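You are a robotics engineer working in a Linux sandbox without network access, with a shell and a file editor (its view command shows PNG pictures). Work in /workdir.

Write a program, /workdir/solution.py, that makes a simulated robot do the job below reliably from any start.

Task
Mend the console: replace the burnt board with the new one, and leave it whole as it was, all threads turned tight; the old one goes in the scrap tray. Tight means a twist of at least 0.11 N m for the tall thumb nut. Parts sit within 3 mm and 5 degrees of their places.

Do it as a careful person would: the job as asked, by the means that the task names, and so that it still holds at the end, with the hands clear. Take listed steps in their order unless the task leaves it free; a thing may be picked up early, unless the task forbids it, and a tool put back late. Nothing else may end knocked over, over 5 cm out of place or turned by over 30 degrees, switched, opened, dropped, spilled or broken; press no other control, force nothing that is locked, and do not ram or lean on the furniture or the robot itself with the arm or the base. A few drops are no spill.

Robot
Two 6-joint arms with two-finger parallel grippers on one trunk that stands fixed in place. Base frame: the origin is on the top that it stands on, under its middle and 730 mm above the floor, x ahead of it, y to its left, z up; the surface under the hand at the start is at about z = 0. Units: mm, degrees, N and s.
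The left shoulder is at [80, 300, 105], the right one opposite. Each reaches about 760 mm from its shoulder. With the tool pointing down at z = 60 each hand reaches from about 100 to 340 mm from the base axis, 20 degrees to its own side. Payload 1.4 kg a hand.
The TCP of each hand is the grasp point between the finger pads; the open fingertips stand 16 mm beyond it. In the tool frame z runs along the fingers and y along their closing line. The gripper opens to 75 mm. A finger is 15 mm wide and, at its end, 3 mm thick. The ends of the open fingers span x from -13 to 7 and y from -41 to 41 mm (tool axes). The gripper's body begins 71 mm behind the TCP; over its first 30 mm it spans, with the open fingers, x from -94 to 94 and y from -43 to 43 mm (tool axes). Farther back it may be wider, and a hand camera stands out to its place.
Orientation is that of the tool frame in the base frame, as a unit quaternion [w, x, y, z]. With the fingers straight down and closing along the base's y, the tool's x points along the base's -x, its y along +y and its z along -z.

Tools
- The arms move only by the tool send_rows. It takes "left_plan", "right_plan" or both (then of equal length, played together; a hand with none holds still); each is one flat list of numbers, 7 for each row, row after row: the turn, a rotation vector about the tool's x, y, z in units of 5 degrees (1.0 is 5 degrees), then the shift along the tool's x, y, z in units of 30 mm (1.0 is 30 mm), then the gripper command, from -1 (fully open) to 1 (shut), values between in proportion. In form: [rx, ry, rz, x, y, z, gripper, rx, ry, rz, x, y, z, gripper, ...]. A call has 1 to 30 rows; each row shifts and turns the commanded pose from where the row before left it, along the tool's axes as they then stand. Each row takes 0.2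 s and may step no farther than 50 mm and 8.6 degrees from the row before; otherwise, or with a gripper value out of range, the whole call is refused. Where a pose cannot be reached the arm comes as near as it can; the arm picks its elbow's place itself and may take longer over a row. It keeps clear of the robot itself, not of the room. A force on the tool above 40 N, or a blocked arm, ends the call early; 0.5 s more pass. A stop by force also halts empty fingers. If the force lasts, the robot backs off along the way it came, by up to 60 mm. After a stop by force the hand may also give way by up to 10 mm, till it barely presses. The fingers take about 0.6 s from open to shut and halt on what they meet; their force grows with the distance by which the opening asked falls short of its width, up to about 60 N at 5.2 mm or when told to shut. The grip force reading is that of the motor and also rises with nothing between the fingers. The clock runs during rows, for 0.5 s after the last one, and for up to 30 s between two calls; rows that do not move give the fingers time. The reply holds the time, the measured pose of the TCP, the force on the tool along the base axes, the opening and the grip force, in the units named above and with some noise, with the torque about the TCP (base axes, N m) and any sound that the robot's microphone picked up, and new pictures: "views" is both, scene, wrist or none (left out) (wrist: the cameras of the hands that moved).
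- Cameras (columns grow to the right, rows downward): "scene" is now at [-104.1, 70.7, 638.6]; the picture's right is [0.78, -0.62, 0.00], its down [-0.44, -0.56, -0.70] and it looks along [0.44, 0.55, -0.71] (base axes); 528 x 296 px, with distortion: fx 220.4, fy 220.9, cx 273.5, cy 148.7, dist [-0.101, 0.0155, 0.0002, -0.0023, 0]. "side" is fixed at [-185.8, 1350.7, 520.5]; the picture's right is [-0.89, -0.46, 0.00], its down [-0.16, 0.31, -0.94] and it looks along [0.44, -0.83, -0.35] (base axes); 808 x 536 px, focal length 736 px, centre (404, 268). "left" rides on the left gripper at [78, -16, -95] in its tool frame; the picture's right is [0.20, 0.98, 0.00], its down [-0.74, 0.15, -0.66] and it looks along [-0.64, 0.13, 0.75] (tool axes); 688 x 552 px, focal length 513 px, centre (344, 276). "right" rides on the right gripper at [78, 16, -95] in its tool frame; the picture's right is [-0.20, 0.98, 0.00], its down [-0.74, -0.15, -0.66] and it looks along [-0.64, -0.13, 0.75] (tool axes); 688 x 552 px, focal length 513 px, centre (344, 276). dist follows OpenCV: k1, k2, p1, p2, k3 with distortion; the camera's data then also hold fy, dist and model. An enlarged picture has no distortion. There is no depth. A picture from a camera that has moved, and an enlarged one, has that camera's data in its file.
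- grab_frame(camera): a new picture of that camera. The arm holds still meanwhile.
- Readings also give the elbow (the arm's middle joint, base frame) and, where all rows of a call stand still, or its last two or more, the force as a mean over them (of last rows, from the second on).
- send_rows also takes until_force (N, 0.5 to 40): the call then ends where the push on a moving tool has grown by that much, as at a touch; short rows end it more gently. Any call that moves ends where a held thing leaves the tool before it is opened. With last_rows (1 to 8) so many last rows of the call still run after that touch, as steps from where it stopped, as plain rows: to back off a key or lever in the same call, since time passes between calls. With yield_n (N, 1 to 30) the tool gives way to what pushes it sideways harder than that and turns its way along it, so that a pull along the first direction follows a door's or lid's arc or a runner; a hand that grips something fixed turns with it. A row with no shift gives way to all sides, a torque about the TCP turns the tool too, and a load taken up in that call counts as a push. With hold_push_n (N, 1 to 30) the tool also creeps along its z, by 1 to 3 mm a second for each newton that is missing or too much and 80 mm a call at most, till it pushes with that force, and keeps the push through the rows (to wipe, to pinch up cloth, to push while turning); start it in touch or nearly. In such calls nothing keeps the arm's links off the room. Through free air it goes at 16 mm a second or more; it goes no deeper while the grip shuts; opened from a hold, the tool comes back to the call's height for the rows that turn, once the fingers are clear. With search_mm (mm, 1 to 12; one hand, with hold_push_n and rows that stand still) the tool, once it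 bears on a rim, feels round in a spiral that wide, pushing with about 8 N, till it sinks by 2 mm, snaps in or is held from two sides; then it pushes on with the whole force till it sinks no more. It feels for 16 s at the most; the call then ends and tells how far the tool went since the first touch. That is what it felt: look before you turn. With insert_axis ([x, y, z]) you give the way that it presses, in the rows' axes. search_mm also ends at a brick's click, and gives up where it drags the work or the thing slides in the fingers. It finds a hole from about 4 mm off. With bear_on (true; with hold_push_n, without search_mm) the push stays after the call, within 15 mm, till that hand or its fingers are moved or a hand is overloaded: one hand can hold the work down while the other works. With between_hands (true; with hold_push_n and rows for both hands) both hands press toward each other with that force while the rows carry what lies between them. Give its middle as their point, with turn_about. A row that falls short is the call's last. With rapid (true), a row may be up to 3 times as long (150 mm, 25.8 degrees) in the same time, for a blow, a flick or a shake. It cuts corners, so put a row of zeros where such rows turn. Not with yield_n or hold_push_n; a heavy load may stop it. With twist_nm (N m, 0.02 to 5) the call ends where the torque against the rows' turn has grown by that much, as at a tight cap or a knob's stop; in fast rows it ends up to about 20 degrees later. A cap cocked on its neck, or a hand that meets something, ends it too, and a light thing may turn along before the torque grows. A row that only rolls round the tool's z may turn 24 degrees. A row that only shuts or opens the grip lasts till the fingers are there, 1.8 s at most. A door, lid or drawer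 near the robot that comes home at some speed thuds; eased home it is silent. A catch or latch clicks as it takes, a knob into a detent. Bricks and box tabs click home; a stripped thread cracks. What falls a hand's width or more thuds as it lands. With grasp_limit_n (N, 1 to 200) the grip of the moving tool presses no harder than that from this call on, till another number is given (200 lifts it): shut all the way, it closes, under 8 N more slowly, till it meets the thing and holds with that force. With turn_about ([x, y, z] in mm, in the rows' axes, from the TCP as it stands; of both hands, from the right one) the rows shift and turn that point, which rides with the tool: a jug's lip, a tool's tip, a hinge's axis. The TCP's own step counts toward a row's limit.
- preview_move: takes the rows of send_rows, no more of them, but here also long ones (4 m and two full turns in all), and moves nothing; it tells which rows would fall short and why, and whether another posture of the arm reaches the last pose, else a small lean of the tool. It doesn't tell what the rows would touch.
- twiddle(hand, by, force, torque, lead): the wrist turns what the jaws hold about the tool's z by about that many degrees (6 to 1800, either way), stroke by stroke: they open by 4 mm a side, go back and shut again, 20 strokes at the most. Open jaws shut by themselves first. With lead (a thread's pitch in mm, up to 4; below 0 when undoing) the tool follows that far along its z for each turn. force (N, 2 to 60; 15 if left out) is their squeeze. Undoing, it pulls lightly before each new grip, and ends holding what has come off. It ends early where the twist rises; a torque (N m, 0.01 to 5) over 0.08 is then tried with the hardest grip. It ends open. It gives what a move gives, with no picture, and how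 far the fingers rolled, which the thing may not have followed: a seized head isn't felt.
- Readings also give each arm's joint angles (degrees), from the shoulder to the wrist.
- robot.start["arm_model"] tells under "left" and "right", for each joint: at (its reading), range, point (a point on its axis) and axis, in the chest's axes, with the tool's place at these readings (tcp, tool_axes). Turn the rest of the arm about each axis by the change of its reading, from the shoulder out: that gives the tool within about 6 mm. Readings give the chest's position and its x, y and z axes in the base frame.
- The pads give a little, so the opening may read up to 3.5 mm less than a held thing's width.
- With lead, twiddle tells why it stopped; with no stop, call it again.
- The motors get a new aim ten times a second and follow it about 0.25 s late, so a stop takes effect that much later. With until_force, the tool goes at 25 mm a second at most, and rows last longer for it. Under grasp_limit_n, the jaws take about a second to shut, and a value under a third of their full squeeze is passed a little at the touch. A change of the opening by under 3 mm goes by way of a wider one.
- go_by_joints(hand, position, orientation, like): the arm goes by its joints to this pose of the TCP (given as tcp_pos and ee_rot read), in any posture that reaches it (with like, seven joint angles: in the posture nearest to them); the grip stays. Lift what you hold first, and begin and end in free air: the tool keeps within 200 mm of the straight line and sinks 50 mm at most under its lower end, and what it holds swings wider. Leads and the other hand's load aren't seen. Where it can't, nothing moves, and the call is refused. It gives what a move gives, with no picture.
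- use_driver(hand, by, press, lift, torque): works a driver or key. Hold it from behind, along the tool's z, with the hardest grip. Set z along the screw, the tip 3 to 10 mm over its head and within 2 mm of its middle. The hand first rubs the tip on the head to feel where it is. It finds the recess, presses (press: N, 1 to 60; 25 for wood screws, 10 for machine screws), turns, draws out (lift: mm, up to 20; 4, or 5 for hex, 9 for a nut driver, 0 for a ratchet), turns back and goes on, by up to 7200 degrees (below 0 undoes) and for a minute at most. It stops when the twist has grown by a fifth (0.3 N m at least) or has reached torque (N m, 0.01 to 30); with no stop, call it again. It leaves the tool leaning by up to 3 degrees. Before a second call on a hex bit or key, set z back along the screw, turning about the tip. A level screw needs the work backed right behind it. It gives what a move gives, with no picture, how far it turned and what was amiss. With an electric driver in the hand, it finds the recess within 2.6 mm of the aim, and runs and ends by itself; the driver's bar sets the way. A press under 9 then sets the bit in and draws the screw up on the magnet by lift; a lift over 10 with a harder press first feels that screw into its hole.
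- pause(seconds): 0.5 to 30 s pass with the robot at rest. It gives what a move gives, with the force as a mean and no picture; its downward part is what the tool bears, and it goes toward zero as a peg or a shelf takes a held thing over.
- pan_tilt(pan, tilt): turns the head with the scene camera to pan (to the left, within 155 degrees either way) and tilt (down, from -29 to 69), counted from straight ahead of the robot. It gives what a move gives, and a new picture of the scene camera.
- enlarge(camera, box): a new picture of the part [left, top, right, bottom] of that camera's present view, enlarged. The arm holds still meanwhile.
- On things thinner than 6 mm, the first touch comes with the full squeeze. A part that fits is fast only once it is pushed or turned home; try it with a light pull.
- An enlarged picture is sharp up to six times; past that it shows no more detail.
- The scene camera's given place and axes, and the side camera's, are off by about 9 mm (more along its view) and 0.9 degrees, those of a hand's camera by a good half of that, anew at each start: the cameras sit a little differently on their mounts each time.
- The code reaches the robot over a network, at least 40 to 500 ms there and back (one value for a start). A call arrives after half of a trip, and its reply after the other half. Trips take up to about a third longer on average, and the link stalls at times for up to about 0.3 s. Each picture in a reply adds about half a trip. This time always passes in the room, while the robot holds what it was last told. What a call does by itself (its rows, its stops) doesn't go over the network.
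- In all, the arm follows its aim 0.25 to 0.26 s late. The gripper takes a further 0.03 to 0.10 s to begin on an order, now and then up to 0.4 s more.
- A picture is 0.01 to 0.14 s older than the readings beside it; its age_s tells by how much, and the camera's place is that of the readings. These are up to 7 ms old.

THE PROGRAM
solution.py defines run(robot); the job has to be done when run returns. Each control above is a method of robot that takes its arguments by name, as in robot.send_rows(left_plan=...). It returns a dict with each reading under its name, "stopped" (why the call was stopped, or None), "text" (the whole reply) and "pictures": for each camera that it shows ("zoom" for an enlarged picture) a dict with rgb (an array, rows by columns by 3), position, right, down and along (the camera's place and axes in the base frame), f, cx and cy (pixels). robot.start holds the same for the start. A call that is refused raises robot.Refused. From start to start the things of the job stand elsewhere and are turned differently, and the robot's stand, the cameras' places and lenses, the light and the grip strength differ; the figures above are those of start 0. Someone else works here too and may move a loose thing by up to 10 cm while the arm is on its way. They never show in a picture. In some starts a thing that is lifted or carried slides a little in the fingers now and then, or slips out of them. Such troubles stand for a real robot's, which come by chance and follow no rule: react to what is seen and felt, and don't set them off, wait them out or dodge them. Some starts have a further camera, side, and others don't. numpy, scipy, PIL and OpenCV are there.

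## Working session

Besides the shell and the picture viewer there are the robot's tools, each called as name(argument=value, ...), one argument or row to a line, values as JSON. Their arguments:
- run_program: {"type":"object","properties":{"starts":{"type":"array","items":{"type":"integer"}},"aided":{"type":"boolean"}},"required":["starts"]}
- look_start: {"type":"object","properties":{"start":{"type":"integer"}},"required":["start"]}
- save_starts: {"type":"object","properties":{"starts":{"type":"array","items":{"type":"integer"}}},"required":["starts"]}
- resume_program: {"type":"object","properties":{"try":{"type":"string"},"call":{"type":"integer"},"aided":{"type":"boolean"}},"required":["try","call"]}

Start 0 reads:
t: 0.0
left_tcp_pos: [397.3, 294.1, 119.1]
left_ee_rot: [0.006, -0.003, 1.0, -0.005]
left_ft_force: [0.1, 0.1, 0.3]
left_moment: [-0.03, 0.01, -0.03]
left_finger_gap: 75.0
left_gripper_force: 0.0
left_joint angles: [0.6, 23.8, 0.0, 77.0, 78.5, 89.4, 0.9]
left_elbow: [186.1, 299.0, 347.0]
right_tcp_pos: [399.4, -294.9, 126.8]
right_ee_rot: [-0.01, 0.003, 1.0, 0.006]
right_ft_force: [1.0, 1.0, 0.9]
right_moment: [-0.02, 0.02, -0.02]
right_finger_gap: 75.0
right_gripper_force: 0.1
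right_joint angles: [0.5, 26.3, 0.0, 71.9, 82.9, 89.3, 0.7]
right_elbow: [196.8, -299.1, 342.0]
chest position: [0.0, -0.0, 104.8]
chest axes: [[1.0, 0.0, 0.0], [0.0, 1.0, 0.0], [0.0, 0.0, 1.0]]
head pan, tilt: [51.7, 45.2]
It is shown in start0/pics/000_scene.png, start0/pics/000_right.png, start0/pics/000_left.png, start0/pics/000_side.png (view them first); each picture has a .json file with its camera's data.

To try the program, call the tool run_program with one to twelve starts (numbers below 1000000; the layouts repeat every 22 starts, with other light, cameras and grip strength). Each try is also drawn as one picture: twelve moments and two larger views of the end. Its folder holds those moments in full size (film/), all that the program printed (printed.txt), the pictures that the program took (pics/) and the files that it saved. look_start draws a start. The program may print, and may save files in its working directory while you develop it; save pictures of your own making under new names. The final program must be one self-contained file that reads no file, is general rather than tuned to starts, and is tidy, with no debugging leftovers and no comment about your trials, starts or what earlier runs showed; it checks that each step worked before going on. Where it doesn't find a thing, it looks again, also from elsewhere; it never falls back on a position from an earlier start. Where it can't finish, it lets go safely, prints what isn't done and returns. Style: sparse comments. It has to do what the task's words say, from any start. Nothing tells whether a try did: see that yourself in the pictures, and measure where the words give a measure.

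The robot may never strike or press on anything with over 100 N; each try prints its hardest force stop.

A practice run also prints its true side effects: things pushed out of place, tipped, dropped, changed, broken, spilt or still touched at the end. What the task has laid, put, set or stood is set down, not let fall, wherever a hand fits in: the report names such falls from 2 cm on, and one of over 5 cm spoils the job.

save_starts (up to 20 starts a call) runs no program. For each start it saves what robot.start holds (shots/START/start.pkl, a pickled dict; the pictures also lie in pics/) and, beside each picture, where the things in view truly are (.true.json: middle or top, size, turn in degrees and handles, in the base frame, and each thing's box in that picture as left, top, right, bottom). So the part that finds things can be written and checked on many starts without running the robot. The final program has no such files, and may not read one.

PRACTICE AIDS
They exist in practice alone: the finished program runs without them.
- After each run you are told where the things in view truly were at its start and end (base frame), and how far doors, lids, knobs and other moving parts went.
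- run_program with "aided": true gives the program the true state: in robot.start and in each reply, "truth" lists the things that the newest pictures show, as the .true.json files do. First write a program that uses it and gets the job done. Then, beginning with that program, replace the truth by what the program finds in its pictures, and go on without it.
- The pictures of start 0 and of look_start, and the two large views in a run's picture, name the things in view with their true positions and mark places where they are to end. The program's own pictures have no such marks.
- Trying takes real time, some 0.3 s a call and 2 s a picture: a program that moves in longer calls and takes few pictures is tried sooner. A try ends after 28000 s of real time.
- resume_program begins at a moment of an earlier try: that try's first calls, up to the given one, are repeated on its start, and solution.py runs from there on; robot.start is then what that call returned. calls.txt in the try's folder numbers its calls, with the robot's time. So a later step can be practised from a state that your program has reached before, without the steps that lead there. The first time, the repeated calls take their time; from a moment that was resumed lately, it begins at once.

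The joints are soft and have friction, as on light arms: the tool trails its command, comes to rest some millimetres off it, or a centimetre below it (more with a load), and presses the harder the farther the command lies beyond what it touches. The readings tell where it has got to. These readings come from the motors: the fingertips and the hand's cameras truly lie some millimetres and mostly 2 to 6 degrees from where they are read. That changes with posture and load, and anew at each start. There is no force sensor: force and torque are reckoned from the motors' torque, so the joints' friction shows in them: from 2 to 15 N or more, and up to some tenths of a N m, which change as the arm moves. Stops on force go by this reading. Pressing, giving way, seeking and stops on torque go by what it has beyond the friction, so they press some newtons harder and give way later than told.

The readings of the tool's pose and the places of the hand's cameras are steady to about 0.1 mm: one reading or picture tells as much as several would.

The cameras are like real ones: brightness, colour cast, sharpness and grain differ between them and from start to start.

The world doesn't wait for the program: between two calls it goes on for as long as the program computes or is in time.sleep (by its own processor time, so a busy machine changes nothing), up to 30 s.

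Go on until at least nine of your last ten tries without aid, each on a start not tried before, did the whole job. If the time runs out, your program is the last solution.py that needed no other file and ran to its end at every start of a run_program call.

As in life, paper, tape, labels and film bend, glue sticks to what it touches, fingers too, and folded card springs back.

```bash
cd /workdir; ls -laR . | head -50; cat start0/pics/*.json; nproc; free -g; python3 -c "import cv2, scipy, numpy; print(cv2.__version__, scipy.__version__, numpy.__version__)"; pip list 2>/dev/null
```

```text
.:
total 16
drwxr-xr-x  4 agent agent 4096 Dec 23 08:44 .
drwxr-xr-x 22 root  root  4096 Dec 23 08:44 ..
drwxr-xr-x  2 agent agent 4096 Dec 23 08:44 pics
drwxr-xr-x  3 agent agent 4096 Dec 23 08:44 start0

./pics:
total 8
drwxr-xr-x 2 agent agent 4096 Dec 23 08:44 .
drwxr-xr-x 4 agent agent 4096 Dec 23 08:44 ..

./start0:
total 12
drwxr-xr-x 3 agent agent 4096 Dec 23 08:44 .
drwxr-xr-x 4 agent agent 4096 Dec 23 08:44 ..
drwxr-xr-x 2 agent agent 4096 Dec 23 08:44 pics

./start0/pics:
total 1712
drwxr-xr-x 2 agent agent   4096 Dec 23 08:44 .
drwxr-xr-x 3 agent agent   4096 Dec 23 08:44 ..
-rw-r--r-- 1 agent agent    196 Jan  1  1970 000_left.json
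-rw-r--r-- 1 agent agent 387344 Jan  1  1970 000_left.png
-rw-r--r-- 1 agent agent    197 Jan  1  1970 000_right.json
-rw-r--r-- 1 agent agent 531428 Jan  1  1970 000_right.png
-rw-r--r-- 1 agent agent    272 Jan  1  1970 000_scene.json
-rw-r--r-- 1 agent agent 212569 Jan  1  1970 000_scene.png
-rw-r--r-- 1 agent agent    198 Jan  1  1970 000_side.json
-rw-r--r-- 1 agent agent 592160 Jan  1  1970 000_side.png
{"position": [319.1, 279.1, 213.0], "right": [-0.2067, 0.9783, -0.0132], "down": [0.7296, 0.1632, 0.6641], "along": [0.6519, 0.1276, -0.7475], "f": 513.3, "cx": 344.0, "cy": 276.0, "age_s": 0.042}{"position": [323.4, -280.1, 222.9], "right": [0.2081, 0.9781, 0.0076], "down": [0.7503, -0.1646, 0.6401], "along": [0.6274, -0.1275, -0.7682], "f": 513.3, "cx": 344.0, "cy": 276.0, "age_s": 0.041}{"position": [-104.1, 70.7, 638.6], "right": [0.7845, -0.6201, 0.0], "down": [-0.4403, -0.557, -0.7041], "along": [0.4367, 0.5524, -0.7101], "f": 220.4, "cx": 273.5, "cy": 148.7, "fy": 220.9, "dist": [-0.101, 0.0155, 0.0002, -0.0023, 0], "model": "radial", "age_s": 0.022}{"position": [-185.8, 1350.7, 520.5], "right": [-0.8853, -0.4649, 0.0], "down": [-0.1605, 0.3056, -0.9385], "along": [0.4364, -0.8309, -0.3452], "f": 736.3, "cx": 404.0, "cy": 268.0, "age_s": 0.057}2
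               total        used        free      shared  buff/cache   available
Mem:               3           0           3           0           0           3
Swap:              0           0           0
4.12.0 1.16.1 2.3.5
```

View /workdir/start0/pics/000_scene.png

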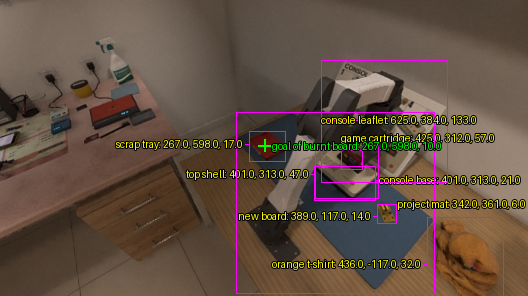

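View /workdir/start0/pics/000_right.png

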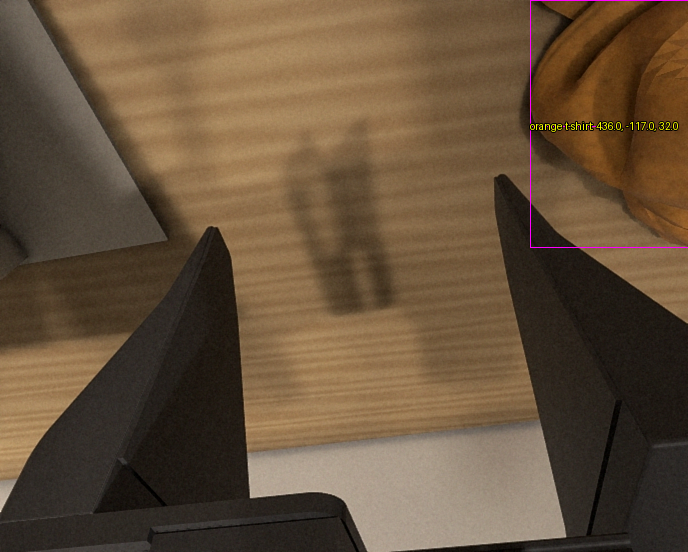

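View /workdir/start0/pics/000_left.png

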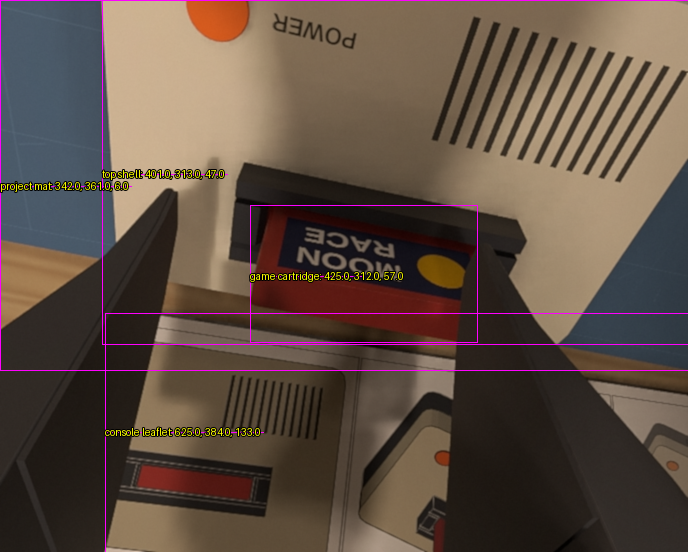

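View /workdir/start0/pics/000_side.png

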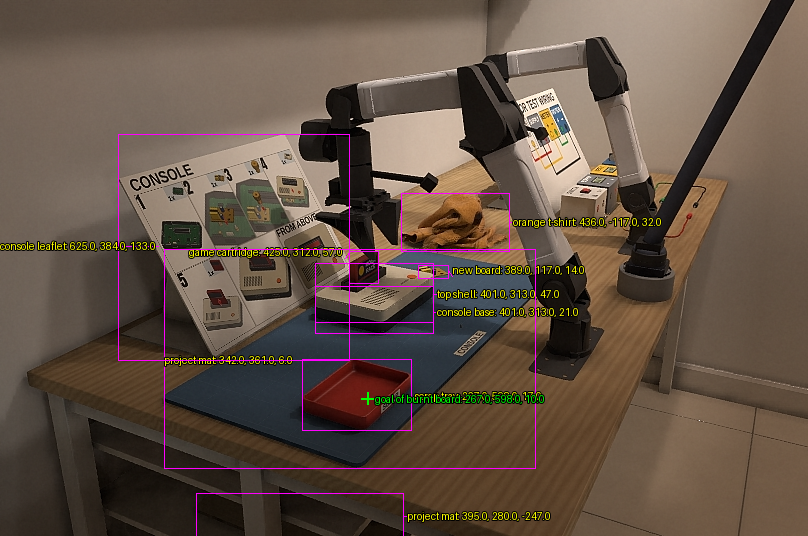

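save_starts(
  starts=[0,1,2,3,4,5,6,7,8,9,10,11,12,13,14,15,16,17,18,19],
)

```text
shots/0: start.pkl, pics/000_scene.true.json, pics/000_right.true.json, pics/000_left.true.json, pics/000_side.true.json
shots/1: start.pkl, pics/000_scene.true.json, pics/000_right.true.json, pics/000_left.true.json, pics/000_side.true.json
shots/2: start.pkl, pics/000_scene.true.json, pics/000_right.true.json, pics/000_left.true.json, pics/000_side.true.json
shots/3: start.pkl, pics/000_scene.true.json, pics/000_right.true.json, pics/000_left.true.json, pics/000_side.true.json
shots/4: start.pkl, pics/000_scene.true.json, pics/000_right.true.json, pics/000_left.true.json, pics/000_side.true.json
shots/5: start.pkl, pics/000_scene.true.json, pics/000_right.true.json, pics/000_left.true.json, pics/000_side.true.json
shots/6: start.pkl, pics/000_scene.true.json, pics/000_right.true.json, pics/000_left.true.json, pics/000_side.true.json
shots/7: start.pkl, pics/000_scene.true.json, pics/000_right.true.json, pics/000_left.true.json, pics/000_side.true.json
shots/8: start.pkl, pics/000_scene.true.json, pics/000_right.true.json, pics/000_left.true.json, pics/000_side.true.json
shots/9: start.pkl, pics/000_scene.true.json, pics/000_right.true.json, pics/000_left.true.json, pics/000_side.true.json
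shots/10: start.pkl, pics/000_scene.true.json, pics/000_right.true.json, pics/000_left.true.json, pics/000_side.true.json
shots/11: start.pkl, pics/000_scene.true.json, pics/000_right.true.json, pics/000_left.true.json, pics/000_side.true.json
shots/12: start.pkl, pics/000_scene.true.json, pics/000_right.true.json, pics/000_left.true.json, pics/000_side.true.json
shots/13: start.pkl, pics/000_scene.true.json, pics/000_right.true.json, pics/000_left.true.json, pics/000_side.true.json
shots/14: start.pkl, pics/000_scene.true.json, pics/000_right.true.json, pics/000_left.true.json, pics/000_side.true.json
shots/15: start.pkl, pics/000_scene.true.json, pics/000_right.true.json, pics/000_left.true.json, pics/000_side.true.json
shots/16: start.pkl, pics/000_scene.true.json, pics/000_right.true.json, pics/000_left.true.json, pics/000_side.true.json
shots/17: start.pkl, pics/000_scene.true.json, pics/000_right.true.json, pics/000_left.true.json, pics/000_side.true.json
shots/18: start.pkl, pics/000_scene.true.json, pics/000_right.true.json, pics/000_left.true.json, pics/000_side.true.json
shots/19: start.pkl, pics/000_scene.true.json, pics/000_right.true.json, pics/000_left.true.json, pics/000_side.true.json
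```

save_starts(
  starts=[20,21],
)

```text
shots/20: start.pkl, pics/000_scene.true.json, pics/000_right.true.json, pics/000_left.true.json, pics/000_side.true.json
shots/21: start.pkl, pics/000_scene.true.json, pics/000_right.true.json, pics/000_left.true.json, pics/000_side.true.json
```

```bash
cd /workdir; ls shots/0 shots/0/pics; cat shots/0/pics/000_side.true.json; echo; python3 -c "
import pickle, numpy as np
d=pickle.load(open('shots/0/start.pkl','rb'))
for k,v in d.items():
    if k=='pictures':
        for c,p in v.items(): print(c,{a:(b if a!='rgb' else b.shape) for a,b in p.items()})
    else: print(k,repr(v))
"
```

```text
shots/0:
pics
start.pkl

shots/0/pics:
000_left.json
000_left.png
000_left.true.json
000_right.json
000_right.png
000_right.true.json
000_scene.json
000_scene.png
000_scene.true.json
000_side.json
000_side.png
000_side.true.json
{"time_s": 0.0, "things": [{"name": "console base", "centre": [401.0, 313.0, 21.0], "size": [190.0, 136.0, 29.0], "yaw": -91.0, "tilt": 0, "foot_top_z": [6.0, 35.0], "box": [315, 286, 433, 333]}, {"name": "new board", "centre": [389.0, 117.0, 14.0], "size": [60.0, 40.0, 16.0], "yaw": -124.0, "tilt": 0, "foot_top_z": [6.0, 22.0], "box": [418, 265, 448, 278]}, {"name": "top shell", "centre": [401.0, 313.0, 47.0], "size": [190.0, 136.0, 34.0], "yaw": -91.0, "tilt": 0, "foot_top_z": [30.0, 64.0], "box": [315, 263, 433, 322]}, {"name": "game cartridge", "centre": [425.0, 312.0, 57.0], "size": [76.0, 14.0, 78.0], "yaw": -91.0, "tilt": 0, "foot_top_z": [18.0, 96.0], "box": [349, 251, 378, 283]}, {"name": "scrap tray", "top": [267.0, 598.0, 10.0], "size": [122.0, 92.0], "yaw": -91.0}, {"name": "project mat", "centre": [342.0, 361.0, 6.0], "size": [720.0, 320.0, 12.0], "yaw": -91.0, "tilt": 0, "foot_top_z": [0.0, 12.0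], "box": [164, 249, 535, 468]}, {"name": "orange t-shirt", "centre": [436.0, -117.0, 32.0], "corners": [[480.0, -18.0, 2.0], [336.0, -188.0, 4.0], [385.0, -218.0, 4.0], [553.0, -70.0, 8.0]], "top_z": 111.0, "own_corners": [[440.0, -196.0, 1.0], [432.0, -124.0, 1.0], [534.0, -68.0, 1.0], [359.0, -172.0, 1.0]], "lies_open": 0.2, "neck": [458.0, -33.0, 5.0], "box": [401, 193, 509, 251]}, {"name": "console leaflet", "centre": [625.0, 384.0, 133.0], "size": [420.0, 193.0, 265.0], "yaw": -89.0, "tilt": 0, "foot_top_z": [0.0, 265.0], "box": [118, 134, 349, 360]}, {"name": "scrap tray", "centre": [267.0, 598.0, 17.0], "size": [130.0, 100.0, 22.0], "yaw": -91.0, "tilt": 0, "foot_top_z": [6.0, 28.0], "box": [302, 359, 411, 430]}, {"name": "project mat", "centre": [395.0, 280.0, -247.0], "size": [720.0, 320.0, 15.0], "yaw": -90.0, "tilt": 0, "foot_top_z": [-255.0, -240.0], "box": [196, 493, 403, 536]}]}
stopped None
text 't: 0.0\nleft_tcp_pos: [397.3, 294.1, 119.1]\nleft_ee_rot: [0.006, -0.003, 1.0, -0.005]\nleft_ft_force: [0.1, 0.1, 0.3]\nleft_moment: [-0.03, 0.01, -0.03]\nleft_finger_gap: 75.0\nleft_gripper_force: 0.0\nleft_joint angles: [0.6, 23.8, 0.0, 77.0, 78.5, 89.4, 0.9]\nleft_elbow: [186.1, 299.0, 347.0]\nright_tcp_pos: [399.4, -294.9, 126.8]\nright_ee_rot: [-0.01, 0.003, 1.0, 0.006]\nright_ft_force: [1.0, 1.0, 0.9]\nright_moment: [-0.02, 0.02, -0.02]\nright_finger_gap: 75.0\nright_gripper_force: 0.1\nright_joint angles: [0.5, 26.3, 0.0, 71.9, 82.9, 89.3, 0.7]\nright_elbow: [196.8, -299.1, 342.0]\nchest position: [0.0, -0.0, 104.8]\nchest axes: [[1.0, 0.0, 0.0], [0.0, 1.0, 0.0], [0.0, 0.0, 1.0]]\nhead pan, tilt: [51.7, 45.2]'
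t 0.0
left_tcp_pos [397.3, 294.1, 119.1]
left_ee_rot [0.006, -0.003, 1.0, -0.005]
left_ft_force [0.1, 0.1, 0.3]
left_moment [-0.03, 0.01, -0.03]
left_finger_gap 75.0
left_gripper_force 0.0
left_joint angles [0.6, 23.8, 0.0, 77.0, 78.5, 89.4, 0.9]
left_elbow [186.1, 299.0, 347.0]
right_tcp_pos [399.4, -294.9, 126.8]
right_ee_rot [-0.01, 0.003, 1.0, 0.006]
right_ft_force [1.0, 1.0, 0.9]
right_moment [-0.02, 0.02, -0.02]
right_finger_gap 75.0
right_gripper_force 0.1
right_joint angles [0.5, 26.3, 0.0, 71.9, 82.9, 89.3, 0.7]
right_elbow [196.8, -299.1, 342.0]
chest position [0.0, -0.0, 104.8]
chest axes [[1.0, 0.0, 0.0], [0.0, 1.0, 0.0], [0.0, 0.0, 1.0]]
head pan, tilt [51.7, 45.2]
scene {'position': array([-104.1,   70.7,  638.6]), 'right': array([ 0.7845, -0.6201,  0.    ]), 'down': array([-0.4403, -0.557 , -0.7041]), 'along': array([ 0.4367,  0.5524, -0.7101]), 'f': 220.4, 'cx': 273.5, 'cy': 148.7, 'fy': 220.9, 'dist': array([-0.101 ,  0.0155,  0.0002, -0.0023,  0.    ]), 'model': 'radial', 'age_s': 0.022, 'rgb': (296, 528, 3)}
right {'position': array([ 323.4, -280.1,  222.9]), 'right': array([0.2081, 0.9781, 0.0076]), 'down': array([ 0.7503, -0.1646,  0.6401]), 'along': array([ 0.6274, -0.1275, -0.7682]), 'f': 513.3, 'cx': 344.0, 'cy': 276.0, 'age_s': 0.041, 'rgb': (552, 688, 3)}
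left {'position': array([319.1, 279.1, 213. ]), 'right': array([-0.2067,  0.9783, -0.0132]), 'down': array([0.7296, 0.1632, 0.6641]), 'along': array([ 0.6519,  0.1276, -0.7475]), 'f': 513.3, 'cx': 344.0, 'cy': 276.0, 'age_s': 0.042, 'rgb': (552, 688, 3)}
side {'position': array([-185.8, 1350.7,  520.5]), 'right': array([-0.8853, -0.4649,  0.    ]), 'down': array([-0.1605,  0.3056, -0.9385]), 'along': array([ 0.4364, -0.8309, -0.3452]), 'f': 736.3, 'cx': 404.0, 'cy': 268.0, 'age_s': 0.057, 'rgb': (536, 808, 3)}
arm_model {'left': {'at': [0.58, 23.75, 0.0, 77.01, 78.52, 89.37, 0.85], 'range': [[-148.0, 173.0], [-88.0, 118.0], [0.0, 0.0], [2.0, 175.0], [-88.0, 88.0], [2.0, 178.0], [-118.0, 118.0]], 'point': [[60.0, 300.0, -40.9], [80.0, 299.8, 0.0], [80.0, 299.8, 0.0], [186.3, 298.7, 241.7], [438.2, 296.1, 254.9], [478.6, 295.7, 181.3], [439.6, 295.8, 145.6]], 'axis': [[0.0, 0.0, -1.0], [0.0102, 0.9999, 0.0], [0.0, 0.0, 0.0], [0.0102, 0.9999, 0.0], [0.0102, 0.9999, 0.0], [0.9999, -0.0102, 0.0124], [-0.0123, 0.0111, 0.9999]], 'slides': [False, False, False, False, False, False, False], 'tcp': [397.2, 294.1, 14.0], 'tool_axes': [[-0.9999, -0.0047, -0.0122], [-0.0046, 0.9999, -0.0112], [0.0123, -0.0111, -0.9999]]}, 'right': {'at': [0.46, 26.31, 0.0, 71.87, 82.94, 89.32, 0.73], 'range': [[-148.0, 173.0], [-88.0, 118.0], [0.0, 0.0], [2.0, 175.0], [-88.0, 88.0], [2.0, 178.0], [-118.0, 118.0]], 'point': [[60.0, -300.0, -40.9], [80.0, -299.8, 0.0], [80.0, -299.8, 0.0], [197.0, -298.9, 236.7], [448.0, -296.9, 261.2], [486.1, -296.6, 186.5], [445.9, -296.5, 152.0]], 'axis': [[0.0, 0.0, 1.0], [-0.008, 1.0, 0.0], [0.0, 0.0, 0.0], [-0.008, 1.0, 0.0], [-0.008, 1.0, 0.0], [-0.9998, -0.008, 0.0196], [-0.0196, 0.0117, -0.9997]], 'slides': [False, False, False, False, False, False, False], 'tcp':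 [399.3, -294.8, 21.9], 'tool_axes': [[-0.9998, 0.0046, 0.0197], [0.0049, 0.9999, 0.0116], [-0.0196, 0.0117, -0.9997]]}}
```

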